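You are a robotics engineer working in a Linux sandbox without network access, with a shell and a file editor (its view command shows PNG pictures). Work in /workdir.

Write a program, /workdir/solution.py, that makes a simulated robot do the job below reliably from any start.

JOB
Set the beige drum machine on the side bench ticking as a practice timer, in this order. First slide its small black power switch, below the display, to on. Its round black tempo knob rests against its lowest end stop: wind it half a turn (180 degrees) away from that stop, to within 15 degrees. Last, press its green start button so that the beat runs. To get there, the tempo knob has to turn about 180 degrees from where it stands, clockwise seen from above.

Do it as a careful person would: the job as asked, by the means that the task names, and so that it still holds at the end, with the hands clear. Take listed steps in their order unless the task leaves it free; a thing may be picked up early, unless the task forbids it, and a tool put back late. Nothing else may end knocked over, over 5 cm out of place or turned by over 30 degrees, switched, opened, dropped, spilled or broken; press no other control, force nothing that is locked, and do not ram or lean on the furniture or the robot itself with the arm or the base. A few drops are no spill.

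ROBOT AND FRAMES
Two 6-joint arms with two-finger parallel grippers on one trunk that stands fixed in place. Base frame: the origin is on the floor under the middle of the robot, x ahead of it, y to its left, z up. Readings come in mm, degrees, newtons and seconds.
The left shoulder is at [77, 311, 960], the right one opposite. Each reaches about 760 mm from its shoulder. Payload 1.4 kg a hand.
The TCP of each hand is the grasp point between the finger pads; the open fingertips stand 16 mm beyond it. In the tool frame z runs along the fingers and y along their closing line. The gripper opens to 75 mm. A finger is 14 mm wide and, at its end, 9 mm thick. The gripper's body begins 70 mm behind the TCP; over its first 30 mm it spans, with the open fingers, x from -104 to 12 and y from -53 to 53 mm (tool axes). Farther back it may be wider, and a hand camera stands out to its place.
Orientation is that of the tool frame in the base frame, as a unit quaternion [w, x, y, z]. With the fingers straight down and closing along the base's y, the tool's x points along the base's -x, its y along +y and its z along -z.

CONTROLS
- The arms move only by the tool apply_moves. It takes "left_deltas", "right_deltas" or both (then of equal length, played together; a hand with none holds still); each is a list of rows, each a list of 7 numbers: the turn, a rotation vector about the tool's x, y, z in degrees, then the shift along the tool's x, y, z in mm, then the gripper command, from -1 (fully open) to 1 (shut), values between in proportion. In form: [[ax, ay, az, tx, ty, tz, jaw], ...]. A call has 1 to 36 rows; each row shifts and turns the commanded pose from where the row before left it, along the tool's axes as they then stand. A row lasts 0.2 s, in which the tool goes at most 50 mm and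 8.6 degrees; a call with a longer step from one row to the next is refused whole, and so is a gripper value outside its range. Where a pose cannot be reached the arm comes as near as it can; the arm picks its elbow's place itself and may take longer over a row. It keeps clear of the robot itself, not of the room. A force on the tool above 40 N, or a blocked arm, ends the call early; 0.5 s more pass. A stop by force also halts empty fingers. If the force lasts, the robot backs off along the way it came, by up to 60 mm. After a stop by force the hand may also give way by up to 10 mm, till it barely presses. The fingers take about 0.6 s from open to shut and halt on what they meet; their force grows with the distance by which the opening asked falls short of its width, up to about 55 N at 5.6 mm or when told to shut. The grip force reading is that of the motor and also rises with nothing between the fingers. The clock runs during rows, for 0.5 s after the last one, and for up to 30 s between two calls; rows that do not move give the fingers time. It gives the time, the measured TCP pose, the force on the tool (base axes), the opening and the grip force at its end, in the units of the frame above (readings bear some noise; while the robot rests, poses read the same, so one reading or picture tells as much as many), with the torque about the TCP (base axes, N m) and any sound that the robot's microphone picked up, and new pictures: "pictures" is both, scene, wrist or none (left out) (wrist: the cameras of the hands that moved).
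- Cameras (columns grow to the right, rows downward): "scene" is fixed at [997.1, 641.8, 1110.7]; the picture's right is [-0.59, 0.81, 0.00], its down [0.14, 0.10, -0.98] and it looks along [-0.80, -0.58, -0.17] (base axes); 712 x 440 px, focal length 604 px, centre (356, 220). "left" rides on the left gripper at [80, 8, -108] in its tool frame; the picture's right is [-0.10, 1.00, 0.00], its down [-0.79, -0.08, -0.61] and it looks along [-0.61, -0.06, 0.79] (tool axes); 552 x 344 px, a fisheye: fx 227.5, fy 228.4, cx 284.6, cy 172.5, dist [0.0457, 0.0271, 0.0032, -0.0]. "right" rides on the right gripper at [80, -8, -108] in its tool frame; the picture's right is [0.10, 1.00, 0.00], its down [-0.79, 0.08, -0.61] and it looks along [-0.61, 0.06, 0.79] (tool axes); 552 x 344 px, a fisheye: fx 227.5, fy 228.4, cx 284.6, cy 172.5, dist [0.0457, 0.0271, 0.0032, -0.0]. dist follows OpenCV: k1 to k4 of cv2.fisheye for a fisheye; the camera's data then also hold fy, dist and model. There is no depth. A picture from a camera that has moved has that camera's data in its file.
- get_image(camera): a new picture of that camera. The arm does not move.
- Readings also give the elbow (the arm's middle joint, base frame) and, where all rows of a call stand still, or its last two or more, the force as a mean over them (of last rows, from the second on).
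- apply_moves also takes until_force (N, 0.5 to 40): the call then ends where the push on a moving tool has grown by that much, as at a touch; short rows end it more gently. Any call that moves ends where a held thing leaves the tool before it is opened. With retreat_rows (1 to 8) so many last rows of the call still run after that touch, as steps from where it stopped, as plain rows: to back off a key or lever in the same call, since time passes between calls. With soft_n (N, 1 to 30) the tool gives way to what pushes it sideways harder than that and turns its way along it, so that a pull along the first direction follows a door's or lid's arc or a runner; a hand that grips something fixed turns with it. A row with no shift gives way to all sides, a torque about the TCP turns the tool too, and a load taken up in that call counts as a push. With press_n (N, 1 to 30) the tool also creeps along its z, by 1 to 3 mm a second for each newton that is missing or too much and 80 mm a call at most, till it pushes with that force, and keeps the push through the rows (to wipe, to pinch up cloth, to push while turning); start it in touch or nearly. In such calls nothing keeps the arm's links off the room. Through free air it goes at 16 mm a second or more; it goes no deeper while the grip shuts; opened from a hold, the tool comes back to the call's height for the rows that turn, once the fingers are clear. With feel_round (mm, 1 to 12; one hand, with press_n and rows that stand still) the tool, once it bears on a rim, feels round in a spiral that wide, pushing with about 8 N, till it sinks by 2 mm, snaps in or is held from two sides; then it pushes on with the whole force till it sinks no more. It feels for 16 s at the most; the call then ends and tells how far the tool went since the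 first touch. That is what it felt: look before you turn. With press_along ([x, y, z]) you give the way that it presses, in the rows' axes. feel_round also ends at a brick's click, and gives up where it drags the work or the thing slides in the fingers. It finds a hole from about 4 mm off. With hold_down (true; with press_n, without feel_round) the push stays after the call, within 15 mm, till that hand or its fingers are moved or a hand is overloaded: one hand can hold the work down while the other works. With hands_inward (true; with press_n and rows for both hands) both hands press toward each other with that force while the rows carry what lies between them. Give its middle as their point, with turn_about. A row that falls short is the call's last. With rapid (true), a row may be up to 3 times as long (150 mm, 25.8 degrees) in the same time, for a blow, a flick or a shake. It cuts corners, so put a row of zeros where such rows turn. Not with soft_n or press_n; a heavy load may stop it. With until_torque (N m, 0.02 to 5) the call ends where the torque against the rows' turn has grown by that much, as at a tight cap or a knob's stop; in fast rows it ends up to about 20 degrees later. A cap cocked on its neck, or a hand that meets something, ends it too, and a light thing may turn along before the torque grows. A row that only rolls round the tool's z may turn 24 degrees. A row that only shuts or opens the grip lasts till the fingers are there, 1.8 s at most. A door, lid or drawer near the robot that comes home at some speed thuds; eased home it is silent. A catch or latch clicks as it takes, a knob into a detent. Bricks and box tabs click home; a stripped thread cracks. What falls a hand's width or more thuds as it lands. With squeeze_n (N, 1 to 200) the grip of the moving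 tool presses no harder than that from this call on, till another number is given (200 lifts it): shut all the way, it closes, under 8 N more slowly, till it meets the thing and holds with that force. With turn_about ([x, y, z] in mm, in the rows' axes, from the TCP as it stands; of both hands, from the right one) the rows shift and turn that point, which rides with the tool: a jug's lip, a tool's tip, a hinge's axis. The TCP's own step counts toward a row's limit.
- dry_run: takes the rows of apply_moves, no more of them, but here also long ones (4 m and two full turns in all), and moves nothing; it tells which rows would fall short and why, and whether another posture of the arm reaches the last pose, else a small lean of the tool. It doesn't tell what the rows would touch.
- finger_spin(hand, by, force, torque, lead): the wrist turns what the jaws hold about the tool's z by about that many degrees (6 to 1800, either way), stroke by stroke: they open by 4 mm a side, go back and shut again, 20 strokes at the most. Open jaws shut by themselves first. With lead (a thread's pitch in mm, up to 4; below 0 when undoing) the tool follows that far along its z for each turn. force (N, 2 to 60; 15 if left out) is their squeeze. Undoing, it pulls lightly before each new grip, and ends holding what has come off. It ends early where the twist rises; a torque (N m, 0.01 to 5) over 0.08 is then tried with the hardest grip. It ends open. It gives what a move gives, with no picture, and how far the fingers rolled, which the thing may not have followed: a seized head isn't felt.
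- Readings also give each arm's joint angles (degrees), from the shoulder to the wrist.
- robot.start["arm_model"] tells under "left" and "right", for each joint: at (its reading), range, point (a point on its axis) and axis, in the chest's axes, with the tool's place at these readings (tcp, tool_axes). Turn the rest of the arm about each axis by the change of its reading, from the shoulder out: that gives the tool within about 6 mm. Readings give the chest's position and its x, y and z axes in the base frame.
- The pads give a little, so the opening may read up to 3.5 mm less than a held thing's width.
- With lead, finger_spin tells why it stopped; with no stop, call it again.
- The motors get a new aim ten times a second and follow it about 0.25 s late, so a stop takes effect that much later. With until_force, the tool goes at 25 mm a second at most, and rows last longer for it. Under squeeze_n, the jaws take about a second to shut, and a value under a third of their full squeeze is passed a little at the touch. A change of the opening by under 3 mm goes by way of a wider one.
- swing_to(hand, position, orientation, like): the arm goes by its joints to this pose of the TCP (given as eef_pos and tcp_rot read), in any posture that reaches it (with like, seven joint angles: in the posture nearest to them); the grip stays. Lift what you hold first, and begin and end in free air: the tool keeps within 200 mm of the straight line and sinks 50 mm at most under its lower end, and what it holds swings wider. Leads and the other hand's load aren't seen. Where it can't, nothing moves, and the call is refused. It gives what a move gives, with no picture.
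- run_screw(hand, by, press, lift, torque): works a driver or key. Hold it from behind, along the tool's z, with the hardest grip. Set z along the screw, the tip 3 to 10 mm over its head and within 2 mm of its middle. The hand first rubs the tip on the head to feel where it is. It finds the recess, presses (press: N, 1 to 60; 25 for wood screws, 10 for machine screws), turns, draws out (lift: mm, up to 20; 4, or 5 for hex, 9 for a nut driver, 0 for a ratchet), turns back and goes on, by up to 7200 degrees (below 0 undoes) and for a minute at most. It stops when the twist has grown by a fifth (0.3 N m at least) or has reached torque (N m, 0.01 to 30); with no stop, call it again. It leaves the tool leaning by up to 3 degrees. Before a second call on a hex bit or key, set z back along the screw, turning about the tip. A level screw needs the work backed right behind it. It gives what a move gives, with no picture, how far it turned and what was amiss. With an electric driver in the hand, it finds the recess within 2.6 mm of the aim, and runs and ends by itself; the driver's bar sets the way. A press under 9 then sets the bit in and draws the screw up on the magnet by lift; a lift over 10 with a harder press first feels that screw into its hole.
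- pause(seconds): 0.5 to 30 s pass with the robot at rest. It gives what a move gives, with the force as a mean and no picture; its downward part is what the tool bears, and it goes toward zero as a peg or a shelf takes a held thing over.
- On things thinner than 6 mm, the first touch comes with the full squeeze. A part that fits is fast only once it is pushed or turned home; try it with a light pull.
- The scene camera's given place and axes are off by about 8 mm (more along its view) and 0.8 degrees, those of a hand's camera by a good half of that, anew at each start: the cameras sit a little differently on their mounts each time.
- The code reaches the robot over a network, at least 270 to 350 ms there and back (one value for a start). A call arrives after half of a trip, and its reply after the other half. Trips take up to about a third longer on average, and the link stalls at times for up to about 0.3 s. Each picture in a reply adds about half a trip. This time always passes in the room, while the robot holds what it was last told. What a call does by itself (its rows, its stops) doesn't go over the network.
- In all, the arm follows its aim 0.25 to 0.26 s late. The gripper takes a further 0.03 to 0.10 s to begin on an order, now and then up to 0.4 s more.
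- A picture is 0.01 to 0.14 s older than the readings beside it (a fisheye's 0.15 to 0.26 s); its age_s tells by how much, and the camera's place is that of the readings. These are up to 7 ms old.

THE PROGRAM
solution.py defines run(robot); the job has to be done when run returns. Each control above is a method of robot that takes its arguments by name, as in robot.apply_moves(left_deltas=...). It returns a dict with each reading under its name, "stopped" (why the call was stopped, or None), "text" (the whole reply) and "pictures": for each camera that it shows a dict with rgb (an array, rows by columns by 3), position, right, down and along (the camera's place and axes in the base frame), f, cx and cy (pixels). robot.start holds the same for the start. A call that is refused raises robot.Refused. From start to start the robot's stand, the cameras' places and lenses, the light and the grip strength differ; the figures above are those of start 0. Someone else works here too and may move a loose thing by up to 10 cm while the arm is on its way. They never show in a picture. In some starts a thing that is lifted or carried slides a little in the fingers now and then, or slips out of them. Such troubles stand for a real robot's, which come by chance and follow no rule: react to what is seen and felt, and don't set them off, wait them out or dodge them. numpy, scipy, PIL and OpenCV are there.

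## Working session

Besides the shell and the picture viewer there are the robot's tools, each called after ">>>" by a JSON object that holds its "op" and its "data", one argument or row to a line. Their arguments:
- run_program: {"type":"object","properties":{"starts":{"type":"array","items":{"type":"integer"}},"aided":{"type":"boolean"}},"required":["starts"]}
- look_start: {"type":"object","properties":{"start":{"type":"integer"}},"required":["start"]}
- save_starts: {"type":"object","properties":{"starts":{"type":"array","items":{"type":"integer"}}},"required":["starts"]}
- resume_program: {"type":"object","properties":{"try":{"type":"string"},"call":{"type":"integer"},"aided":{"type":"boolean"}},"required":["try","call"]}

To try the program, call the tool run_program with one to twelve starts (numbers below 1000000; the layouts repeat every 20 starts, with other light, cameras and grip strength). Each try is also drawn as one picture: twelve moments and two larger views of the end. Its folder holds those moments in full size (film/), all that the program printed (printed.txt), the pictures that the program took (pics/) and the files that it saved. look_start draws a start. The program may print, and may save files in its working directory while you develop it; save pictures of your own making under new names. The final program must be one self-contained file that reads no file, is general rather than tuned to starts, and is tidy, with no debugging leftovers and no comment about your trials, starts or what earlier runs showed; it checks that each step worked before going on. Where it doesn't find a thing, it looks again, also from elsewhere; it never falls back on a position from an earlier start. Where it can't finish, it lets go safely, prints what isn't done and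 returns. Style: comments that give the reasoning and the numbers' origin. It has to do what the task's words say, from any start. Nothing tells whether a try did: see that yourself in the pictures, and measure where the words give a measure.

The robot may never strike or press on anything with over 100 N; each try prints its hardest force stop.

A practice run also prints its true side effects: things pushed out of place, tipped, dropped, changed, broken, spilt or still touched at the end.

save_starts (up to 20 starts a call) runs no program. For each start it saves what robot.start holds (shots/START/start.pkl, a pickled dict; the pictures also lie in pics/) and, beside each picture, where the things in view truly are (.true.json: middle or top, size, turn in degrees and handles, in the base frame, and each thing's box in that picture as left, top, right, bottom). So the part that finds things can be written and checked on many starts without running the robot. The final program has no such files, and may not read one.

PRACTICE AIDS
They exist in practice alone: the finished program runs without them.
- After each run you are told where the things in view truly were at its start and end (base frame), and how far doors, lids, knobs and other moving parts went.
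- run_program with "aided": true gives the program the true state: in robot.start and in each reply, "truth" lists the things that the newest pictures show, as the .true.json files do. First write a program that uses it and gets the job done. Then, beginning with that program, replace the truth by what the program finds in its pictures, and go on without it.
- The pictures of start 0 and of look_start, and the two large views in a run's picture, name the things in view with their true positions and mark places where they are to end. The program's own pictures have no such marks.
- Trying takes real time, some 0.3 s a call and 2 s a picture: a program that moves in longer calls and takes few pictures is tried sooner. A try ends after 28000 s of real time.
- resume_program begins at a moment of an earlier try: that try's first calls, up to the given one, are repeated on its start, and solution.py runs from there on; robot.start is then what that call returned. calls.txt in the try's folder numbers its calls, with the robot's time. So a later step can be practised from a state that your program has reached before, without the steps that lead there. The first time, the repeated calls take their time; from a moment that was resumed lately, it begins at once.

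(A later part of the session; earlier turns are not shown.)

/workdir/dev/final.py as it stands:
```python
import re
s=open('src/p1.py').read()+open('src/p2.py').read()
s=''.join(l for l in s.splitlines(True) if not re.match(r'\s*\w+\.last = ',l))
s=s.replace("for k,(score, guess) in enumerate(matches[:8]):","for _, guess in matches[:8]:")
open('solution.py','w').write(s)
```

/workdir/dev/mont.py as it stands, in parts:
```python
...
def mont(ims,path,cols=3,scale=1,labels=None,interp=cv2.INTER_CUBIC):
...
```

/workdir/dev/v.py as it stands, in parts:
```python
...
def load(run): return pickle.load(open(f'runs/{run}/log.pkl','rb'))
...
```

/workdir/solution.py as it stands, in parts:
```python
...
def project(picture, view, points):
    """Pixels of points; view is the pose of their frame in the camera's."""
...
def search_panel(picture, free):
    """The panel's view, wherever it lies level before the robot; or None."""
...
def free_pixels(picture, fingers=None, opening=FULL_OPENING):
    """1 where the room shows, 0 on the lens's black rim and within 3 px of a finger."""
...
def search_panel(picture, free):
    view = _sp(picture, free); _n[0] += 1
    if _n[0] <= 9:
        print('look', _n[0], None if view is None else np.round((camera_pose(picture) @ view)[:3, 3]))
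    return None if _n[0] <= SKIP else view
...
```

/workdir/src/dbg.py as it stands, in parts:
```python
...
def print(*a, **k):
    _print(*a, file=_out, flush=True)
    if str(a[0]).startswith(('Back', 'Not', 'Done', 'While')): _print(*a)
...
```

>>> {"op": "run_program", "data": {
  "starts": [3,4],
  "aided": true
}}

```text
start 3: the program ran to its end; ended at 238 s after 61 calls; force stops 0; side effects: none; picture: runs/029_start3/film.png
truly, at the start (base frame, mm): tempo knob middle [546.0, -42.0, 792.0], turned to 0.0 degrees (shut 0.0, open 270.0); start button middle [544.0, -80.0, 786.0], slid to -0.0 (shut 0.0, open 2.0); clap pad middle [474.0, -69.0, 787.0], slid to -0.0 (shut 0.0, open 2.0); hat pad middle [474.0, -23.0, 787.0], slid to -0.0 (shut 0.0, open 2.0); snare pad middle [474.0, 23.0, 787.0], slid to -0.0 (shut 0.0, open 2.0); kick pad middle [474.0, 69.0, 787.0], slid to -0.0 (shut 0.0, open 2.0); drum machine middle [510.0, 0.0, 770.0], turned -90.0 degrees
truly, at the end (base frame, mm): drum machine power switch middle [515.0, 66.0, 788.0], slid to 11.0 (shut 0.0, open 11.0); tempo knob middle [547.0, -43.0, 792.0], turned to 181.3 degrees (shut 0.0, open 270.0); start button middle [546.0, -81.0, 786.0], slid to -0.0 (shut 0.0, open 2.0); clap pad middle [476.0, -70.0, 787.0], slid to -0.0 (shut 0.0, open 2.0); kick pad middle [475.0, 68.0, 787.0], slid to -0.0 (shut 0.0, open 2.0); hat pad middle [475.0, -24.0, 787.0], slid to -0.0 (shut 0.0, open 2.0); snare pad middle [475.0, 22.0, 787.0], slid to -0.0 (shut 0.0, open 2.0); drum machine middle [511.0, -1.0, 770.0], turned -90.0 degrees
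truly, parts that move: tempo knob turns from 0 (shut) to 270 (open) degrees: 0 at the start, 0 to 181.3 on the way, 181.3 at the end; start button slides from 0 (shut) to 2 (open) mm: -0 at the start, -0 to 1.5 on the way, -0 at the end; clap pad slides from 0 (shut) to 2 (open) mm: -0 at the start, -0 to -0 on the way, -0 at the end; hat pad slides from 0 (shut) to 2 (open) mm: -0 at the start, -0 to -0 on the way, -0 at the end; snare pad slides from 0 (shut) to 2 (open) mm: -0 at the start, -0 to -0 on the way, -0 at the end; kick pad slides from 0 (shut) to 2 (open) mm: -0 at the start, -0 to -0 on the way, -0 at the end; drum machine power switch slides from 0 (shut) to 11 (open) mm: 0 at the start, 0 to 11 on the way, 11 at the end; record button slides from 0 (shut) to 2 (open) mm: -0 at the start, -0 to -0 on the way, -0 at the end
look 1 [500. -13. 769.]
look 2 [518.  11. 771.]
look 3 [509.   2. 785.]
look 4 [510.  27. 779.]
look 5 [510.  15. 778.]
look 6 [516.  10. 772.]
look 7 [504. -15. 766.]
look 8 [507.   7. 784.]
Done: switched on, knob wound half a turn, beat running.

start 4: the program ran to its end; ended at 231 s after 59 calls; force stops 0; side effects: none; picture: runs/029_start4/film.png
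truly, at the start (base frame, mm): drum machine power switch middle [414.0, 78.0, 788.0], slid to 0.0 (shut 0.0, open 11.0); tempo knob middle [446.0, -42.0, 792.0], turned to 0.0 degrees (shut 0.0, open 270.0); start button middle [444.0, -80.0, 786.0], slid to -0.0 (shut 0.0, open 2.0); kick pad middle [374.0, 69.0, 787.0], slid to -0.0 (shut 0.0, open 2.0); clap pad middle [374.0, -69.0, 787.0], slid to -0.0 (shut 0.0, open 2.0); snare pad middle [374.0, 23.0, 787.0], slid to -0.0 (shut 0.0, open 2.0); hat pad middle [374.0, -23.0, 787.0], slid to -0.0 (shut 0.0, open 2.0); drum machine middle [410.0, 0.0, 770.0], turned -90.0 degrees; orange usb stick middle [562.0, 140.0, 757.0], turned -90.0 degrees; recorder power switch middle [609.0, -234.0, 786.0], slid to 0.0 (shut 0.0, open 11.0); yellow jack plug middle [597.0, 220.0, 759.0], turned -129.0 degrees; record button middle [631.0, -210.0, 784.0], slid to -0.0 (shut 0.0, open 2.0); yellow jack plug middle [597.0, 280.0, 759.0], turned 126.0 degrees; recorder phantom power button middle [635.0, -235.0, 784.0], slid to -0.0 (shut 0.0, open 2.0); play button middle [640.0, -259.0, 784.0], slid to -0.0 (shut 0.0, open 2.0)
truly, at the end (base frame, mm): drum machine power switch middle [415.0, 66.0, 788.0], slid to 11.0 (shut 0.0, open 11.0); tempo knob middle [447.0, -43.0, 792.0], turned to 178.1 degrees (shut 0.0, open 270.0); start button middle [445.0, -81.0, 786.0], slid to -0.0 (shut 0.0, open 2.0); clap pad middle [375.0, -70.0, 787.0], slid to -0.0 (shut 0.0, open 2.0); kick pad middle [375.0, 68.0, 787.0], slid to -0.0 (shut 0.0, open 2.0); hat pad middle [375.0, -24.0, 787.0], slid to -0.0 (shut 0.0, open 2.0); snare pad middle [375.0, 22.0, 787.0], slid to -0.0 (shut 0.0, open 2.0); recorder power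 switch middle [609.0, -234.0, 786.0], slid to 0.0 (shut 0.0, open 11.0); yellow jack plug middle [597.0, 280.0, 759.0], turned 126.0 degrees; blue jack plug middle [597.0, 370.0, 759.0], turned -129.0 degrees; yellow jack plug middle [597.0, 220.0, 759.0], turned -129.0 degrees; orange usb stick middle [562.0, 140.0, 757.0], turned -90.0 degrees; drum machine middle [411.0, -1.0, 770.0], turned -90.0 degrees; headphone plug middle [610.0, -367.0, 759.0], turned 90.0 degrees; recorder phantom power button middle [635.0, -235.0, 784.0], slid to -0.0 (shut 0.0, open 2.0); record button middle [631.0, -210.0, 784.0], slid to -0.0 (shut 0.0, open 2.0)
truly, parts that move: drum machine power switch slides from 0 (shut) to 11 (open) mm: 0 at the start, 0 to 11 on the way, 11 at the end; tempo knob turns from 0 (shut) to 270 (open) degrees: 0 at the start, 0 to 178.1 on the way, 178.1 at the end; start button slides from 0 (shut) to 2 (open) mm: -0 at the start, -0 to 1.5 on the way, -0 at the end; kick pad slides from 0 (shut) to 2 (open) mm: -0 at the start, -0 to -0 on the way, -0 at the end; clap pad slides from 0 (shut) to 2 (open) mm: -0 at the start, -0 to -0 on the way, -0 at the end; snare pad slides from 0 (shut) to 2 (open) mm: -0 at the start, -0 to -0 on the way, -0 at the end; hat pad slides from 0 (shut) to 2 (open) mm: -0 at the start, -0 to -0 on the way, -0 at the end; recorder power switch slides from 0 (shut) to 11 (open) mm: 0 at the start, 0 to 0 on the way, 0 at the end
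look 1 [392.  10. 791.]
look 2 [413.   3. 790.]
look 3 [411.  -7. 793.]
look 4 [415.   5. 790.]
look 5 [418.  -1. 793.]
look 6 [428.   9. 793.]
look 7 [392.  10. 790.]
look 8 [410.   2. 791.]
Done: switched on, knob wound half a turn, beat running.
```

```bash
cd /workdir && python dev/final.py && diff dev/final_v1.py solution.py; cat > dev/endview.py <<'E'
import sys,glob,json
exec(open('solution.py').read())
sys.path.insert(0,'dev'); from mont import mont
from PIL import Image
ims=[];lab=[]
for d in sorted(glob.glob(sys.argv[1])):
    f=sorted(glob.glob(d+'/pics/*_right.png'))[-1]
    p=json.load(open(f[:-4]+'.json')); p['rgb']=np.array(Image.open(f).convert('RGB'))
    v=search_panel(p,free_pixels(p))
    if v is None: ims.append(cv2.resize(p['rgb'],(400,249))); lab.append(d[9:]+' raw'); continue
    X,Y=np.meshgrid(np.arange(-100,100,1/2.0),np.arange(58,-8,-1/2.0))
    uv=project(p,v,np.dstack([X,Y,0*X+.5])).astype(np.float32)
    ims.append(np.pad(cv2.remap(p['rgb'],uv[...,0],uv[...,1],cv2.INTER_CUBIC),((24,0),(0,4),(0,0)))); lab.append(d[9:])
mont(ims,sys.argv[2],4,1,lab)
E
python dev/endview.py 'runs/023_*' pics/m3.png
```

```text
775c775
<             # the button's 3 N; 22 mm a second is brisk but no blow. A press
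---
>             # the button's 3 N; at 12 mm a second the tip lands gently. A press
778c778
<             arm.move([(down, 4.5)], pictures="none")
---
>             arm.move([(down, 2.4)], pictures="none")
```

View /workdir/pics/m3.png

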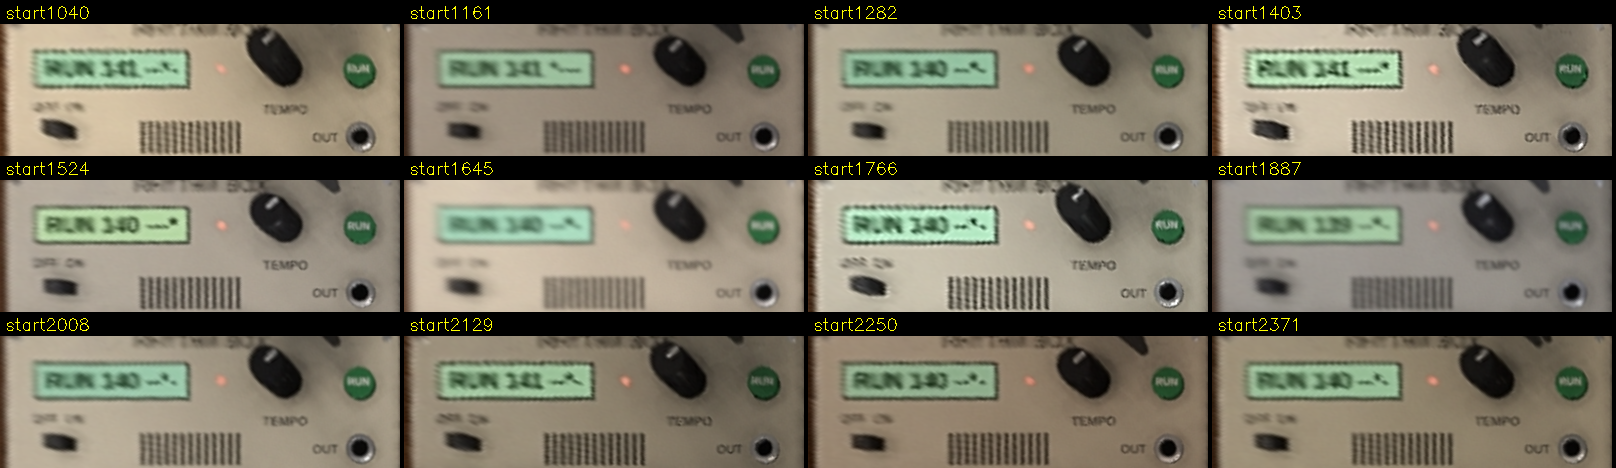

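>>> {"op": "run_program", "data": {
  "starts": [3012,3133,3254,3375,3496,3617,3738,3859,3980,4101,4223,4347]
}}

```text
start 3012: the program ran to its end; ended at 195 s after 51 calls; force stops 0; side effects: none; picture: runs/030_start3012/film.png
truly, at the start (base frame, mm): drum machine power switch middle [514.0, 78.0, 788.0], slid to 0.0 (shut 0.0, open 11.0); tempo knob middle [546.0, -42.0, 792.0], turned to 0.0 degrees (shut 0.0, open 270.0); start button middle [544.0, -80.0, 786.0], slid to -0.0 (shut 0.0, open 2.0); clap pad middle [474.0, -69.0, 787.0], slid to -0.0 (shut 0.0, open 2.0); hat pad middle [474.0, -23.0, 787.0], slid to -0.0 (shut 0.0, open 2.0); snare pad middle [474.0, 23.0, 787.0], slid to -0.0 (shut 0.0, open 2.0); kick pad middle [474.0, 69.0, 787.0], slid to -0.0 (shut 0.0, open 2.0); drum machine middle [510.0, 0.0, 770.0], turned -90.0 degrees
truly, at the end (base frame, mm): drum machine power switch middle [516.0, 65.0, 788.0], slid to 11.0 (shut 0.0, open 11.0); tempo knob middle [548.0, -44.0, 792.0], turned to 178.5 degrees (shut 0.0, open 270.0); start button middle [547.0, -82.0, 786.0], slid to -0.0 (shut 0.0, open 2.0); clap pad middle [477.0, -72.0, 787.0], slid to -0.0 (shut 0.0, open 2.0); kick pad middle [476.0, 66.0, 787.0], slid to -0.0 (shut 0.0, open 2.0); hat pad middle [476.0, -26.0, 787.0], slid to -0.0 (shut 0.0, open 2.0); snare pad middle [476.0, 20.0, 787.0], slid to -0.0 (shut 0.0, open 2.0); drum machine middle [512.0, -3.0, 770.0], turned -90.0 degrees
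truly, parts that move: drum machine power switch slides from 0 (shut) to 11 (open) mm: 0 at the start, 0 to 11 on the way, 11 at the end; tempo knob turns from 0 (shut) to 270 (open) degrees: 0 at the start, 0 to 178.5 on the way, 178.5 at the end; start button slides from 0 (shut) to 2 (open) mm: -0 at the start, -0 to 1.5 on the way, -0 at the end; clap pad slides from 0 (shut) to 2 (open) mm: -0 at the start, -0 to -0 on the way, -0 at the end; hat pad slides from 0 (shut) to 2 (open) mm: -0 at the start, -0 to -0 on the way, -0 at the end; snare pad slides from 0 (shut) to 2 (open) mm: -0 at the start, -0 to -0 on the way, -0 at the end; kick pad slides from 0 (shut) to 2 (open) mm: -0 at the start, -0 to -0 on the way, -0 at the end; record button slides from 0 (shut) to 2 (open) mm: -0 at the start, -0 to -0 on the way, -0 at the end
Done: switched on, knob wound half a turn, beat running.

start 3133: the program ran to its end; ended at 215 s after 57 calls; force stops 0; side effects: none; picture: runs/030_start3133/film.png
truly, at the start (base frame, mm): drum machine power switch middle [414.0, 78.0, 788.0], slid to 0.0 (shut 0.0, open 11.0); tempo knob middle [446.0, -42.0, 792.0], turned to 0.0 degrees (shut 0.0, open 270.0); start button middle [444.0, -80.0, 786.0], slid to -0.0 (shut 0.0, open 2.0); kick pad middle [374.0, 69.0, 787.0], slid to -0.0 (shut 0.0, open 2.0); clap pad middle [374.0, -69.0, 787.0], slid to -0.0 (shut 0.0, open 2.0); snare pad middle [374.0, 23.0, 787.0], slid to -0.0 (shut 0.0, open 2.0); hat pad middle [374.0, -23.0, 787.0], slid to -0.0 (shut 0.0, open 2.0); drum machine middle [410.0, 0.0, 770.0], turned -90.0 degrees; orange usb stick middle [562.0, 140.0, 757.0], turned -90.0 degrees; yellow jack plug middle [597.0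, 220.0, 759.0], turned -129.0 degrees; yellow jack plug middle [597.0, 280.0, 759.0], turned 126.0 degrees
truly, at the end (base frame, mm): drum machine power switch middle [414.0, 65.0, 788.0], slid to 11.0 (shut 0.0, open 11.0); tempo knob middle [446.0, -44.0, 792.0], turned to 178.1 degrees (shut 0.0, open 270.0); start button middle [444.0, -82.0, 786.0], slid to -0.0 (shut 0.0, open 2.0); clap pad middle [374.0, -71.0, 787.0], slid to -0.0 (shut 0.0, open 2.0); kick pad middle [374.0, 67.0, 787.0], slid to -0.0 (shut 0.0, open 2.0); hat pad middle [374.0, -25.0, 787.0], slid to -0.0 (shut 0.0, open 2.0); snare pad middle [374.0, 21.0, 787.0], slid to -0.0 (shut 0.0, open 2.0); recorder power switch middle [609.0, -234.0, 786.0], slid to 0.0 (shut 0.0, open 11.0); yellow jack plug middle [597.0, 280.0, 759.0], turned 126.0 degrees; blue jack plug middle [597.0, 370.0, 759.0], turned -129.0 degrees; yellow jack plug middle [597.0, 220.0, 759.0], turned -129.0 degrees; orange usb stick middle [562.0, 140.0, 757.0], turned -90.0 degrees; headphone plug middle [610.0, -367.0, 759.0], turned 90.0 degrees; drum machine middle [410.0, -2.0, 770.0], turned -90.0 degrees; play button middle [640.0, -259.0, 784.0], slid to -0.0 (shut 0.0, open 2.0); record button middle [631.0, -210.0, 784.0], slid to -0.0 (shut 0.0, open 2.0)
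truly, parts that move: drum machine power switch slides from 0 (shut) to 11 (open) mm: 0 at the start, 0 to 11 on the way, 11 at the end; tempo knob turns from 0 (shut) to 270 (open) degrees: 0 at the start, 0 to 178.1 on the way, 178.1 at the end; start button slides from 0 (shut) to 2 (open) mm: -0 at the start, -0 to 1.5 on the way, -0 at the end; kick pad slides from 0 (shut) to 2 (open) mm: -0 at the start, -0 to -0 on the way, -0 at the end; clap pad slides from 0 (shut) to 2 (open) mm: -0 at the start, -0 to -0 on the way, -0 at the end; snare pad slides from 0 (shut) to 2 (open) mm: -0 at the start, -0 to -0 on the way, -0 at the end; hat pad slides from 0 (shut) to 2 (open) mm: -0 at the start, -0 to -0 on the way, -0 at the end; play button slides from 0 (shut) to 2 (open) mm: -0 at the start, -0 to -0 on the way, -0 at the end
Done: switched on, knob wound half a turn, beat running.

start 3254: the program ran to its end; ended at 196 s after 51 calls; force stops 0; side effects: none; picture: runs/030_start3254/film.png
truly, at the start (base frame, mm): drum machine power switch middle [464.0, 78.0, 788.0], slid to 0.0 (shut 0.0, open 11.0); tempo knob middle [496.0, -42.0, 792.0], turned to 0.0 degrees (shut 0.0, open 270.0); start button middle [494.0, -80.0, 786.0], slid to -0.0 (shut 0.0, open 2.0); kick pad middle [424.0, 69.0, 787.0], slid to -0.0 (shut 0.0, open 2.0); snare pad middle [424.0, 23.0, 787.0], slid to -0.0 (shut 0.0, open 2.0); clap pad middle [424.0, -69.0, 787.0], slid to -0.0 (shut 0.0, open 2.0); hat pad middle [424.0, -23.0, 787.0], slid to -0.0 (shut 0.0, open 2.0); drum machine middle [460.0, 0.0, 770.0], turned -90.0 degrees; orange usb stick middle [612.0, 140.0, 757.0], turned -90.0 degrees; yellow jack plug middle [647.0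, 220.0, 759.0], turned -129.0 degrees
truly, at the end (base frame, mm): drum machine power switch middle [464.0, 66.0, 788.0], slid to 11.0 (shut 0.0, open 11.0); tempo knob middle [496.0, -43.0, 792.0], turned to 179.0 degrees (shut 0.0, open 270.0); start button middle [494.0, -81.0, 786.0], slid to -0.0 (shut 0.0, open 2.0); clap pad middle [424.0, -70.0, 787.0], slid to -0.0 (shut 0.0, open 2.0); kick pad middle [424.0, 68.0, 787.0], slid to -0.0 (shut 0.0, open 2.0); hat pad middle [424.0, -24.0, 787.0], slid to -0.0 (shut 0.0, open 2.0); snare pad middle [424.0, 22.0, 787.0], slid to -0.0 (shut 0.0, open 2.0); drum machine middle [460.0, -1.0, 770.0], turned -90.0 degrees; yellow jack plug middle [647.0, 280.0, 759.0], turned 126.0 degrees; recorder power switch middle [659.0, -234.0, 786.0], slid to 0.0 (shut 0.0, open 11.0); blue jack plug middle [647.0, 370.0, 759.0], turned -129.0 degrees; orange usb stick middle [612.0, 140.0, 757.0], turned -90.0 degrees; yellow jack plug middle [647.0, 220.0, 759.0], turned -129.0 degrees; headphone plug middle [660.0, -367.0, 759.0], turned 90.0 degrees; blue jack plug middle [647.0, 430.0, 759.0], turned 126.0 degrees; record button middle [681.0, -210.0, 784.0], slid to -0.0 (shut 0.0, open 2.0)
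truly, parts that move: drum machine power switch slides from 0 (shut) to 11 (open) mm: 0 at the start, 0 to 11 on the way, 11 at the end; tempo knob turns from 0 (shut) to 270 (open) degrees: 0 at the start, 0 to 179 on the way, 179 at the end; start button slides from 0 (shut) to 2 (open) mm: -0 at the start, -0 to 1.5 on the way, -0 at the end; kick pad slides from 0 (shut) to 2 (open) mm: -0 at the start, -0 to -0 on the way, -0 at the end; snare pad slides from 0 (shut) to 2 (open) mm: -0 at the start, -0 to -0 on the way, -0 at the end; clap pad slides from 0 (shut) to 2 (open) mm: -0 at the start, -0 to -0 on the way, -0 at the end; hat pad slides from 0 (shut) to 2 (open) mm: -0 at the start, -0 to -0 on the way, -0 at the end; recorder power switch slides from 0 (shut) to 11 (open) mm: 0 at the start, 0 to 0 on the way, 0 at the end
Done: switched on, knob wound half a turn, beat running.

start 3375: the program ran to its end; ended at 203 s after 52 calls; force stops 0; side effects: none; picture: runs/030_start3375/film.png
truly, at the start (base frame, mm): drum machine power switch middle [514.0, 78.0, 788.0], slid to 0.0 (shut 0.0, open 11.0); tempo knob middle [546.0, -42.0, 792.0], turned to 0.0 degrees (shut 0.0, open 270.0); start button middle [544.0, -80.0, 786.0], slid to -0.0 (shut 0.0, open 2.0); clap pad middle [474.0, -69.0, 787.0], slid to -0.0 (shut 0.0, open 2.0); hat pad middle [474.0, -23.0, 787.0], slid to -0.0 (shut 0.0, open 2.0); snare pad middle [474.0, 23.0, 787.0], slid to -0.0 (shut 0.0, open 2.0); kick pad middle [474.0, 69.0, 787.0], slid to -0.0 (shut 0.0, open 2.0); drum machine middle [510.0, 0.0, 770.0], turned -90.0 degrees
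truly, at the end (base frame, mm): drum machine power switch middle [516.0, 65.0, 788.0], slid to 11.0 (shut 0.0, open 11.0); tempo knob middle [548.0, -44.0, 792.0], turned to 181.3 degrees (shut 0.0, open 270.0); start button middle [546.0, -82.0, 786.0], slid to -0.0 (shut 0.0, open 2.0); clap pad middle [476.0, -71.0, 787.0], slid to -0.0 (shut 0.0, open 2.0); kick pad middle [476.0, 67.0, 787.0], slid to -0.0 (shut 0.0, open 2.0); hat pad middle [476.0, -25.0, 787.0], slid to -0.0 (shut 0.0, open 2.0); snare pad middle [476.0, 21.0, 787.0], slid to -0.0 (shut 0.0, open 2.0); drum machine middle [512.0, -2.0, 770.0], turned -90.0 degrees
truly, parts that move: drum machine power switch slides from 0 (shut) to 11 (open) mm: 0 at the start, 0 to 11 on the way, 11 at the end; tempo knob turns from 0 (shut) to 270 (open) degrees: 0 at the start, 0 to 181.3 on the way, 181.3 at the end; start button slides from 0 (shut) to 2 (open) mm: -0 at the start, -0 to 1.5 on the way, -0 at the end; clap pad slides from 0 (shut) to 2 (open) mm: -0 at the start, -0 to -0 on the way, -0 at the end; hat pad slides from 0 (shut) to 2 (open) mm: -0 at the start, -0 to -0 on the way, -0 at the end; snare pad slides from 0 (shut) to 2 (open) mm: -0 at the start, -0 to -0 on the way, -0 at the end; kick pad slides from 0 (shut) to 2 (open) mm: -0 at the start, -0 to -0 on the way, -0 at the end; record button slides from 0 (shut) to 2 (open) mm: -0 at the start, -0 to -0 on the way, -0 at the end
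Done: switched on, knob wound half a turn, beat running.

start 3496: the program ran to its end; ended at 182 s after 48 calls; force stops 0; side effects: none; picture: runs/030_start3496/film.png
truly, at the start (base frame, mm): drum machine power switch middle [414.0, 78.0, 788.0], slid to 0.0 (shut 0.0, open 11.0); tempo knob middle [446.0, -42.0, 792.0], turned to 0.0 degrees (shut 0.0, open 270.0); start button middle [444.0, -80.0, 786.0], slid to -0.0 (shut 0.0, open 2.0); kick pad middle [374.0, 69.0, 787.0], slid to -0.0 (shut 0.0, open 2.0); clap pad middle [374.0, -69.0, 787.0], slid to -0.0 (shut 0.0, open 2.0); snare pad middle [374.0, 23.0, 787.0], slid to -0.0 (shut 0.0, open 2.0); hat pad middle [374.0, -23.0, 787.0], slid to -0.0 (shut 0.0, open 2.0); drum machine middle [410.0, 0.0, 770.0], turned -90.0 degrees; orange usb stick middle [562.0, 140.0, 757.0], turned -90.0 degrees; yellow jack plug middle [597.0, 220.0, 759.0], turned -129.0 degrees; yellow jack plug middle [597.0, 280.0, 759.0], turned 126.0 degrees
truly, at the end (base frame, mm): drum machine power switch middle [414.0, 65.0, 788.0], slid to 11.0 (shut 0.0, open 11.0); tempo knob middle [447.0, -44.0, 792.0], turned to 178.6 degrees (shut 0.0, open 270.0); start button middle [445.0, -82.0, 786.0], slid to -0.0 (shut 0.0, open 2.0); clap pad middle [375.0, -71.0, 787.0], slid to -0.0 (shut 0.0, open 2.0); kick pad middle [374.0, 67.0, 787.0], slid to -0.0 (shut 0.0, open 2.0); hat pad middle [375.0, -25.0, 787.0], slid to -0.0 (shut 0.0, open 2.0); snare pad middle [375.0, 21.0, 787.0], slid to -0.0 (shut 0.0, open 2.0); recorder power switch middle [609.0, -234.0, 786.0], slid to 0.0 (shut 0.0, open 11.0); yellow jack plug middle [597.0, 280.0, 759.0], turned 126.0 degrees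; blue jack plug middle [597.0, 370.0, 759.0], turned -129.0 degrees; yellow jack plug middle [597.0, 220.0, 759.0], turned -129.0 degrees; orange usb stick middle [562.0, 140.0, 757.0], turned -90.0 degrees; drum machine middle [411.0, -2.0, 770.0], turned -90.0 degrees; headphone plug middle [610.0, -367.0, 759.0], turned 90.0 degrees; record button middle [631.0, -210.0, 784.0], slid to -0.0 (shut 0.0, open 2.0); play button middle [640.0, -259.0, 784.0], slid to -0.0 (shut 0.0, open 2.0)
truly, parts that move: drum machine power switch slides from 0 (shut) to 11 (open) mm: 0 at the start, 0 to 11 on the way, 11 at the end; tempo knob turns from 0 (shut) to 270 (open) degrees: 0 at the start, 0 to 178.7 on the way, 178.6 at the end; start button slides from 0 (shut) to 2 (open) mm: -0 at the start, -0 to 1.5 on the way, -0 at the end; kick pad slides from 0 (shut) to 2 (open) mm: -0 at the start, -0 to -0 on the way, -0 at the end; clap pad slides from 0 (shut) to 2 (open) mm: -0 at the start, -0 to -0 on the way, -0 at the end; snare pad slides from 0 (shut) to 2 (open) mm: -0 at the start, -0 to -0 on the way, -0 at the end; hat pad slides from 0 (shut) to 2 (open) mm: -0 at the start, -0 to -0 on the way, -0 at the end; record button slides from 0 (shut) to 2 (open) mm: -0 at the start, -0 to -0 on the way, -0 at the end
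Done: switched on, knob wound half a turn, beat running.

start 3617: the program ran to its end; ended at 190 s after 48 calls; force stops 0; side effects: none; picture: runs/030_start3617/film.png
truly, at the start (base frame, mm): drum machine power switch middle [464.0, 78.0, 788.0], slid to 0.0 (shut 0.0, open 11.0); tempo knob middle [496.0, -42.0, 792.0], turned to 0.0 degrees (shut 0.0, open 270.0); start button middle [494.0, -80.0, 786.0], slid to -0.0 (shut 0.0, open 2.0); clap pad middle [424.0, -69.0, 787.0], slid to -0.0 (shut 0.0, open 2.0); kick pad middle [424.0, 69.0, 787.0], slid to -0.0 (shut 0.0, open 2.0); hat pad middle [424.0, -23.0, 787.0], slid to -0.0 (shut 0.0, open 2.0); snare pad middle [424.0, 23.0, 787.0], slid to -0.0 (shut 0.0, open 2.0); drum machine middle [460.0, 0.0, 770.0], turned -90.0 degrees; orange usb stick middle [612.0, 140.0, 757.0], turned -90.0 degrees; yellow jack plug middle [647.0, 220.0, 759.0], turned -129.0 degrees
truly, at the end (base frame, mm): drum machine power switch middle [465.0, 66.0, 788.0], slid to 11.0 (shut 0.0, open 11.0); tempo knob middle [497.0, -43.0, 792.0], turned to 180.8 degrees (shut 0.0, open 270.0); start button middle [496.0, -81.0, 786.0], slid to -0.0 (shut 0.0, open 2.0); clap pad middle [425.0, -71.0, 787.0], slid to -0.0 (shut 0.0, open 2.0); kick pad middle [425.0, 67.0, 787.0], slid to -0.0 (shut 0.0, open 2.0); hat pad middle [425.0, -25.0, 787.0], slid to -0.0 (shut 0.0, open 2.0); snare pad middle [425.0, 21.0, 787.0], slid to -0.0 (shut 0.0, open 2.0); drum machine middle [461.0, -1.0, 770.0], turned -90.0 degrees; recorder power switch middle [659.0, -234.0, 786.0], slid to 0.0 (shut 0.0, open 11.0); yellow jack plug middle [647.0, 280.0, 759.0], turned 126.0 degrees; orange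 usb stick middle [612.0, 140.0, 757.0], turned -90.0 degrees; blue jack plug middle [647.0, 370.0, 759.0], turned -129.0 degrees; yellow jack plug middle [647.0, 220.0, 759.0], turned -129.0 degrees; headphone plug middle [660.0, -367.0, 759.0], turned 90.0 degrees; blue jack plug middle [647.0, 430.0, 759.0], turned 126.0 degrees; record button middle [681.0, -210.0, 784.0], slid to -0.0 (shut 0.0, open 2.0)
truly, parts that move: drum machine power switch slides from 0 (shut) to 11 (open) mm: 0 at the start, 0 to 11 on the way, 11 at the end; tempo knob turns from 0 (shut) to 270 (open) degrees: 0 at the start, 0 to 180.8 on the way, 180.8 at the end; start button slides from 0 (shut) to 2 (open) mm: -0 at the start, -0 to 1.5 on the way, -0 at the end; clap pad slides from 0 (shut) to 2 (open) mm: -0 at the start, -0 to -0 on the way, -0 at the end; kick pad slides from 0 (shut) to 2 (open) mm: -0 at the start, -0 to -0 on the way, -0 at the end; hat pad slides from 0 (shut) to 2 (open) mm: -0 at the start, -0 to -0 on the way, -0 at the end; snare pad slides from 0 (shut) to 2 (open) mm: -0 at the start, -0 to -0 on the way, -0 at the end; record button slides from 0 (shut) to 2 (open) mm: -0 at the start, -0 to -0 on the way, -0 at the end
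Done: switched on, knob wound half a turn, beat running.

start 3738: the program ran to its end; ended at 187 s after 48 calls; force stops 0; side effects: none; picture: runs/030_start3738/film.png
truly, at the start (base frame, mm): drum machine power switch middle [464.0, 78.0, 788.0], slid to 0.0 (shut 0.0, open 11.0); tempo knob middle [496.0, -42.0, 792.0], turned to 0.0 degrees (shut 0.0, open 270.0); start button middle [494.0, -80.0, 786.0], slid to -0.0 (shut 0.0, open 2.0); clap pad middle [424.0, -69.0, 787.0], slid to -0.0 (shut 0.0, open 2.0); kick pad middle [424.0, 69.0, 787.0], slid to -0.0 (shut 0.0, open 2.0); hat pad middle [424.0, -23.0, 787.0], slid to -0.0 (shut 0.0, open 2.0); snare pad middle [424.0, 23.0, 787.0], slid to -0.0 (shut 0.0, open 2.0); drum machine middle [460.0, 0.0, 770.0], turned -90.0 degrees; orange usb stick middle [612.0, 140.0, 757.0], turned -90.0 degrees; yellow jack plug middle [647.0, 220.0, 759.0], turned -129.0 degrees
truly, at the end (base frame, mm): drum machine power switch middle [465.0, 65.0, 788.0], slid to 11.0 (shut 0.0, open 11.0); tempo knob middle [497.0, -43.0, 792.0], turned to 179.6 degrees (shut 0.0, open 270.0); start button middle [496.0, -81.0, 786.0], slid to -0.0 (shut 0.0, open 2.0); clap pad middle [425.0, -71.0, 787.0], slid to -0.0 (shut 0.0, open 2.0); kick pad middle [425.0, 67.0, 787.0], slid to -0.0 (shut 0.0, open 2.0); hat pad middle [425.0, -25.0, 787.0], slid to -0.0 (shut 0.0, open 2.0); snare pad middle [425.0, 21.0, 787.0], slid to -0.0 (shut 0.0, open 2.0); drum machine middle [461.0, -2.0, 770.0], turned -90.0 degrees; recorder power switch middle [659.0, -234.0, 786.0], slid to 0.0 (shut 0.0, open 11.0); yellow jack plug middle [647.0, 280.0, 759.0], turned 126.0 degrees; orange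 usb stick middle [612.0, 140.0, 757.0], turned -90.0 degrees; blue jack plug middle [647.0, 370.0, 759.0], turned -129.0 degrees; yellow jack plug middle [647.0, 220.0, 759.0], turned -129.0 degrees; headphone plug middle [660.0, -367.0, 759.0], turned 90.0 degrees; blue jack plug middle [647.0, 430.0, 759.0], turned 126.0 degrees; record button middle [681.0, -210.0, 784.0], slid to -0.0 (shut 0.0, open 2.0)
truly, parts that move: drum machine power switch slides from 0 (shut) to 11 (open) mm: 0 at the start, 0 to 11 on the way, 11 at the end; tempo knob turns from 0 (shut) to 270 (open) degrees: 0 at the start, 0 to 179.6 on the way, 179.6 at the end; start button slides from 0 (shut) to 2 (open) mm: -0 at the start, -0 to 1.5 on the way, -0 at the end; clap pad slides from 0 (shut) to 2 (open) mm: -0 at the start, -0 to -0 on the way, -0 at the end; kick pad slides from 0 (shut) to 2 (open) mm: -0 at the start, -0 to -0 on the way, -0 at the end; hat pad slides from 0 (shut) to 2 (open) mm: -0 at the start, -0 to -0 on the way, -0 at the end; snare pad slides from 0 (shut) to 2 (open) mm: -0 at the start, -0 to -0 on the way, -0 at the end; record button slides from 0 (shut) to 2 (open) mm: -0 at the start, -0 to -0 on the way, -0 at the end
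Done: switched on, knob wound half a turn, beat running.

start 3859: the program ran to its end; ended at 189 s after 51 calls; force stops 0; side effects: none; picture: runs/030_start3859/film.png
truly, at the start (base frame, mm): drum machine power switch middle [464.0, 78.0, 788.0], slid to 0.0 (shut 0.0, open 11.0); tempo knob middle [496.0, -42.0, 792.0], turned to 0.0 degrees (shut 0.0, open 270.0); start button middle [494.0, -80.0, 786.0], slid to -0.0 (shut 0.0, open 2.0); kick pad middle [424.0, 69.0, 787.0], slid to -0.0 (shut 0.0, open 2.0); clap pad middle [424.0, -69.0, 787.0], slid to -0.0 (shut 0.0, open 2.0); hat pad middle [424.0, -23.0, 787.0], slid to -0.0 (shut 0.0, open 2.0); snare pad middle [424.0, 23.0, 787.0], slid to -0.0 (shut 0.0, open 2.0); drum machine middle [460.0, 0.0, 770.0], turned -90.0 degrees; orange usb stick middle [612.0, 140.0, 757.0], turned -90.0 degrees; yellow jack plug middle [647.0, 220.0, 759.0], turned -129.0 degrees
truly, at the end (base frame, mm): drum machine power switch middle [464.0, 66.0, 788.0], slid to 11.0 (shut 0.0, open 11.0); tempo knob middle [496.0, -43.0, 792.0], turned to 179.3 degrees (shut 0.0, open 270.0); start button middle [495.0, -81.0, 786.0], slid to -0.0 (shut 0.0, open 2.0); clap pad middle [425.0, -70.0, 787.0], slid to -0.0 (shut 0.0, open 2.0); kick pad middle [424.0, 68.0, 787.0], slid to -0.0 (shut 0.0, open 2.0); hat pad middle [424.0, -24.0, 787.0], slid to -0.0 (shut 0.0, open 2.0); snare pad middle [424.0, 22.0, 787.0], slid to -0.0 (shut 0.0, open 2.0); drum machine middle [460.0, -1.0, 770.0], turned -90.0 degrees; recorder power switch middle [659.0, -234.0, 786.0], slid to 0.0 (shut 0.0, open 11.0); yellow jack plug middle [647.0, 280.0, 759.0], turned 126.0 degrees; blue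 jack plug middle [647.0, 370.0, 759.0], turned -129.0 degrees; orange usb stick middle [612.0, 140.0, 757.0], turned -90.0 degrees; yellow jack plug middle [647.0, 220.0, 759.0], turned -129.0 degrees; headphone plug middle [660.0, -367.0, 759.0], turned 90.0 degrees; blue jack plug middle [647.0, 430.0, 759.0], turned 126.0 degrees; record button middle [681.0, -210.0, 784.0], slid to -0.0 (shut 0.0, open 2.0)
truly, parts that move: drum machine power switch slides from 0 (shut) to 11 (open) mm: 0 at the start, 0 to 11 on the way, 11 at the end; tempo knob turns from 0 (shut) to 270 (open) degrees: 0 at the start, 0 to 179.3 on the way, 179.3 at the end; start button slides from 0 (shut) to 2 (open) mm: -0 at the start, -0 to 1.5 on the way, -0 at the end; kick pad slides from 0 (shut) to 2 (open) mm: -0 at the start, -0 to -0 on the way, -0 at the end; clap pad slides from 0 (shut) to 2 (open) mm: -0 at the start, -0 to -0 on the way, -0 at the end; hat pad slides from 0 (shut) to 2 (open) mm: -0 at the start, -0 to -0 on the way, -0 at the end; snare pad slides from 0 (shut) to 2 (open) mm: -0 at the start, -0 to -0 on the way, -0 at the end; record button slides from 0 (shut) to 2 (open) mm: -0 at the start, -0 to -0 on the way, -0 at the end
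Done: switched on, knob wound half a turn, beat running.

start 3980: the program ran to its end; ended at 206 s after 54 calls; force stops 0; side effects: none; picture: runs/030_start3980/film.png
truly, at the start (base frame, mm): drum machine power switch middle [514.0, 78.0, 788.0], slid to 0.0 (shut 0.0, open 11.0); tempo knob middle [546.0, -42.0, 792.0], turned to 0.0 degrees (shut 0.0, open 270.0); start button middle [544.0, -80.0, 786.0], slid to -0.0 (shut 0.0, open 2.0); clap pad middle [474.0, -69.0, 787.0], slid to -0.0 (shut 0.0, open 2.0); hat pad middle [474.0, -23.0, 787.0], slid to -0.0 (shut 0.0, open 2.0); snare pad middle [474.0, 23.0, 787.0], slid to -0.0 (shut 0.0, open 2.0); drum machine middle [510.0, 0.0, 770.0], turned -90.0 degrees; kick pad middle [474.0, 69.0, 787.0], slid to -0.0 (shut 0.0, open 2.0)
truly, at the end (base frame, mm): drum machine power switch middle [515.0, 65.0, 788.0], slid to 11.0 (shut 0.0, open 11.0); tempo knob middle [547.0, -43.0, 792.0], turned to 180.7 degrees (shut 0.0, open 270.0); start button middle [545.0, -81.0, 786.0], slid to -0.0 (shut 0.0, open 2.0); clap pad middle [475.0, -71.0, 787.0], slid to -0.0 (shut 0.0, open 2.0); kick pad middle [475.0, 67.0, 787.0], slid to -0.0 (shut 0.0, open 2.0); hat pad middle [475.0, -25.0, 787.0], slid to -0.0 (shut 0.0, open 2.0); snare pad middle [475.0, 21.0, 787.0], slid to -0.0 (shut 0.0, open 2.0); drum machine middle [511.0, -2.0, 770.0], turned -90.0 degrees
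truly, parts that move: drum machine power switch slides from 0 (shut) to 11 (open) mm: 0 at the start, 0 to 11 on the way, 11 at the end; tempo knob turns from 0 (shut) to 270 (open) degrees: 0 at the start, 0 to 180.7 on the way, 180.7 at the end; start button slides from 0 (shut) to 2 (open) mm: -0 at the start, -0 to 1.5 on the way, -0 at the end; clap pad slides from 0 (shut) to 2 (open) mm: -0 at the start, -0 to -0 on the way, -0 at the end; hat pad slides from 0 (shut) to 2 (open) mm: -0 at the start, -0 to -0 on the way, -0 at the end; snare pad slides from 0 (shut) to 2 (open) mm: -0 at the start, -0 to -0 on the way, -0 at the end; kick pad slides from 0 (shut) to 2 (open) mm: -0 at the start, -0 to -0 on the way, -0 at the end; record button slides from 0 (shut) to 2 (open) mm: -0 at the start, -0 to -0 on the way, -0 at the end
Done: switched on, knob wound half a turn, beat running.

start 4101: the program ran to its end; ended at 207 s after 55 calls; force stops 0; side effects: none; picture: runs/030_start4101/film.png
truly, at the start (base frame, mm): drum machine power switch middle [414.0, 78.0, 788.0], slid to 0.0 (shut 0.0, open 11.0); tempo knob middle [446.0, -42.0, 792.0], turned to 0.0 degrees (shut 0.0, open 270.0); start button middle [444.0, -80.0, 786.0], slid to -0.0 (shut 0.0, open 2.0); clap pad middle [374.0, -69.0, 787.0], slid to -0.0 (shut 0.0, open 2.0); hat pad middle [374.0, -23.0, 787.0], slid to -0.0 (shut 0.0, open 2.0); snare pad middle [374.0, 23.0, 787.0], slid to -0.0 (shut 0.0, open 2.0); drum machine middle [410.0, 0.0, 770.0], turned -90.0 degrees; kick pad middle [374.0, 69.0, 787.0], slid to -0.0 (shut 0.0, open 2.0); blue jack plug middle [597.0, 430.0, 759.0], turned 126.0 degrees; blue jack plug middle [597.0,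 370.0, 759.0], turned -129.0 degrees
truly, at the end (base frame, mm): drum machine power switch middle [414.0, 66.0, 788.0], slid to 11.0 (shut 0.0, open 11.0); tempo knob middle [446.0, -43.0, 792.0], turned to 179.2 degrees (shut 0.0, open 270.0); start button middle [444.0, -81.0, 786.0], slid to -0.0 (shut 0.0, open 2.0); clap pad middle [374.0, -70.0, 787.0], slid to -0.0 (shut 0.0, open 2.0); kick pad middle [374.0, 68.0, 787.0], slid to -0.0 (shut 0.0, open 2.0); hat pad middle [374.0, -24.0, 787.0], slid to -0.0 (shut 0.0, open 2.0); snare pad middle [374.0, 22.0, 787.0], slid to -0.0 (shut 0.0, open 2.0); recorder power switch middle [609.0, -234.0, 786.0], slid to 0.0 (shut 0.0, open 11.0); yellow jack plug middle [597.0, 280.0, 759.0], turned 126.0 degrees; blue jack plug middle [597.0, 370.0, 759.0], turned -129.0 degrees; yellow jack plug middle [597.0, 220.0, 759.0], turned -129.0 degrees; orange usb stick middle [562.0, 140.0, 757.0], turned -90.0 degrees; headphone plug middle [610.0, -367.0, 759.0], turned 90.0 degrees; drum machine middle [410.0, -1.0, 770.0], turned -90.0 degrees; play button middle [640.0, -259.0, 784.0], slid to -0.0 (shut 0.0, open 2.0); record button middle [631.0, -210.0, 784.0], slid to -0.0 (shut 0.0, open 2.0)
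truly, parts that move: drum machine power switch slides from 0 (shut) to 11 (open) mm: 0 at the start, 0 to 11 on the way, 11 at the end; tempo knob turns from 0 (shut) to 270 (open) degrees: 0 at the start, 0 to 179.2 on the way, 179.2 at the end; start button slides from 0 (shut) to 2 (open) mm: -0 at the start, -0 to 1.5 on the way, -0 at the end; clap pad slides from 0 (shut) to 2 (open) mm: -0 at the start, -0 to -0 on the way, -0 at the end; hat pad slides from 0 (shut) to 2 (open) mm: -0 at the start, -0 to -0 on the way, -0 at the end; snare pad slides from 0 (shut) to 2 (open) mm: -0 at the start, -0 to -0 on the way, -0 at the end; kick pad slides from 0 (shut) to 2 (open) mm: -0 at the start, -0 to -0 on the way, -0 at the end; recorder power switch slides from 0 (shut) to 11 (open) mm: 0 at the start, 0 to 0 on the way, 0 at the end
Done: switched on, knob wound half a turn, beat running.

start 4223: the program ran to its end; ended at 188 s after 50 calls; force stops 0; side effects: none; picture: runs/030_start4223/film.png
truly, at the start (base frame, mm): tempo knob middle [546.0, -42.0, 792.0], turned to 0.0 degrees (shut 0.0, open 270.0); start button middle [544.0, -80.0, 786.0], slid to -0.0 (shut 0.0, open 2.0); kick pad middle [474.0, 69.0, 787.0], slid to -0.0 (shut 0.0, open 2.0); clap pad middle [474.0, -69.0, 787.0], slid to -0.0 (shut 0.0, open 2.0); snare pad middle [474.0, 23.0, 787.0], slid to -0.0 (shut 0.0, open 2.0); hat pad middle [474.0, -23.0, 787.0], slid to -0.0 (shut 0.0, open 2.0); drum machine middle [510.0, 0.0, 770.0], turned -90.0 degrees
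truly, at the end (base frame, mm): drum machine power switch middle [516.0, 64.0, 788.0], slid to 11.0 (shut 0.0, open 11.0); tempo knob middle [548.0, -45.0, 792.0], turned to 182.0 degrees (shut 0.0, open 270.0); start button middle [546.0, -83.0, 786.0], slid to -0.0 (shut 0.0, open 2.0); clap pad middle [476.0, -72.0, 787.0], slid to -0.0 (shut 0.0, open 2.0); kick pad middle [476.0, 66.0, 787.0], slid to -0.0 (shut 0.0, open 2.0); hat pad middle [476.0, -26.0, 787.0], slid to -0.0 (shut 0.0, open 2.0); snare pad middle [476.0, 20.0, 787.0], slid to -0.0 (shut 0.0, open 2.0); drum machine middle [512.0, -3.0, 770.0], turned -90.0 degrees
truly, parts that move: tempo knob turns from 0 (shut) to 270 (open) degrees: 0 at the start, 0 to 182 on the way, 182 at the end; start button slides from 0 (shut) to 2 (open) mm: -0 at the start, -0 to 1.5 on the way, -0 at the end; kick pad slides from 0 (shut) to 2 (open) mm: -0 at the start, -0 to -0 on the way, -0 at the end; clap pad slides from 0 (shut) to 2 (open) mm: -0 at the start, -0 to -0 on the way, -0 at the end; snare pad slides from 0 (shut) to 2 (open) mm: -0 at the start, -0 to -0 on the way, -0 at the end; hat pad slides from 0 (shut) to 2 (open) mm: -0 at the start, -0 to -0 on the way, -0 at the end; drum machine power switch slides from 0 (shut) to 11 (open) mm: 0 at the start, 0 to 11 on the way, 11 at the end; record button slides from 0 (shut) to 2 (open) mm: -0 at the start, -0 to -0 on the way, -0 at the end
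Done: switched on, knob wound half a turn, beat running.

start 4347: the program ran to its end; ended at 204 s after 53 calls; force stops 0; side effects: none; picture: runs/030_start4347/film.png
truly, at the start (base frame, mm): drum machine power switch middle [414.0, 78.0, 788.0], slid to 0.0 (shut 0.0, open 11.0); tempo knob middle [446.0, -42.0, 792.0], turned to 0.0 degrees (shut 0.0, open 270.0); start button middle [444.0, -80.0, 786.0], slid to -0.0 (shut 0.0, open 2.0); clap pad middle [374.0, -69.0, 787.0], slid to -0.0 (shut 0.0, open 2.0); hat pad middle [374.0, -23.0, 787.0], slid to -0.0 (shut 0.0, open 2.0); snare pad middle [374.0, 23.0, 787.0], slid to -0.0 (shut 0.0, open 2.0); drum machine middle [410.0, 0.0, 770.0], turned -90.0 degrees; kick pad middle [374.0, 69.0, 787.0], slid to -0.0 (shut 0.0, open 2.0); blue jack plug middle [597.0, 430.0, 759.0], turned 126.0 degrees; blue jack plug middle [597.0, 370.0, 759.0], turned -129.0 degrees
truly, at the end (base frame, mm): drum machine power switch middle [414.0, 66.0, 788.0], slid to 11.0 (shut 0.0, open 11.0); tempo knob middle [446.0, -43.0, 792.0], turned to 179.2 degrees (shut 0.0, open 270.0); start button middle [445.0, -81.0, 786.0], slid to -0.0 (shut 0.0, open 2.0); clap pad middle [375.0, -70.0, 787.0], slid to -0.0 (shut 0.0, open 2.0); kick pad middle [374.0, 68.0, 787.0], slid to -0.0 (shut 0.0, open 2.0); hat pad middle [374.0, -24.0, 787.0], slid to -0.0 (shut 0.0, open 2.0); snare pad middle [374.0, 22.0, 787.0], slid to -0.0 (shut 0.0, open 2.0); recorder power switch middle [609.0, -234.0, 786.0], slid to 0.0 (shut 0.0, open 11.0); yellow jack plug middle [597.0, 280.0, 759.0], turned 126.0 degrees; blue jack plug middle [597.0, 370.0, 759.0], turned -129.0 degrees; yellow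 jack plug middle [597.0, 220.0, 759.0], turned -129.0 degrees; orange usb stick middle [562.0, 140.0, 757.0], turned -90.0 degrees; headphone plug middle [610.0, -367.0, 759.0], turned 90.0 degrees; drum machine middle [410.0, -1.0, 770.0], turned -90.0 degrees; play button middle [640.0, -259.0, 784.0], slid to -0.0 (shut 0.0, open 2.0); record button middle [631.0, -210.0, 784.0], slid to -0.0 (shut 0.0, open 2.0)
truly, parts that move: drum machine power switch slides from 0 (shut) to 11 (open) mm: 0 at the start, 0 to 11 on the way, 11 at the end; tempo knob turns from 0 (shut) to 270 (open) degrees: 0 at the start, 0 to 179.2 on the way, 179.2 at the end; start button slides from 0 (shut) to 2 (open) mm: -0 at the start, -0 to 1.5 on the way, -0 at the end; clap pad slides from 0 (shut) to 2 (open) mm: -0 at the start, -0 to -0 on the way, -0 at the end; hat pad slides from 0 (shut) to 2 (open) mm: -0 at the start, -0 to -0 on the way, -0 at the end; snare pad slides from 0 (shut) to 2 (open) mm: -0 at the start, -0 to -0 on the way, -0 at the end; kick pad slides from 0 (shut) to 2 (open) mm: -0 at the start, -0 to -0 on the way, -0 at the end; play button slides from 0 (shut) to 2 (open) mm: -0 at the start, -0 to -0 on the way, -0 at the end
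Done: switched on, knob wound half a turn, beat running.
```

```bash
cd /workdir && python dev/endview.py 'runs/030_*' pics/m4.png && cmp solution.py runs/030_start3012/solution.py && echo same && python - <<'E'
import glob,json,numpy as np
for d in sorted(glob.glob('runs/030_*')):
    fs=sorted(glob.glob(d+'/pics/*_right.json'))
    z=[json.load(open(f))['position'][2] for f in fs][-9:]
    print(d[9:],np.round(np.array(z)-z[-1]).astype(int), open(d+'/printed.txt').read().count('Backing'))
E
```

```text
same
start3012 [ 17 -13 -31 -30  15  26   0 -14   0] 0
start3133 [-23  26  33  -2  -1 -16   1 -14   0] 0
start3254 [-12 -27 -27 -30  17  25   0 -15   0] 0
start3375 [-29 -30 -32  16  25  -2  -1 -16   0] 0
start3496 [ 26  -2 -19 -22  26  31  -1 -16   0] 0
start3617 [ 27   2 -15 -16  28  32   1 -14   0] 0
start3738 [ 22  -4 -23 -26  21  32   0 -14   0] 0
start3859 [ -7 -26 -25 -24  21  28   0 -15   0] 0
start3980 [ 18 -12 -29 -30  17  28  -1 -16   0] 0
start4101 [-22 -22  26  29  -1 -18 -16 -16   0] 0
start4223 [ 17 -12 -29 -31  16  26  -2 -15   0] 0
start4347 [-22 -24 -24  25  33  -1  -2 -15   0] 0
```

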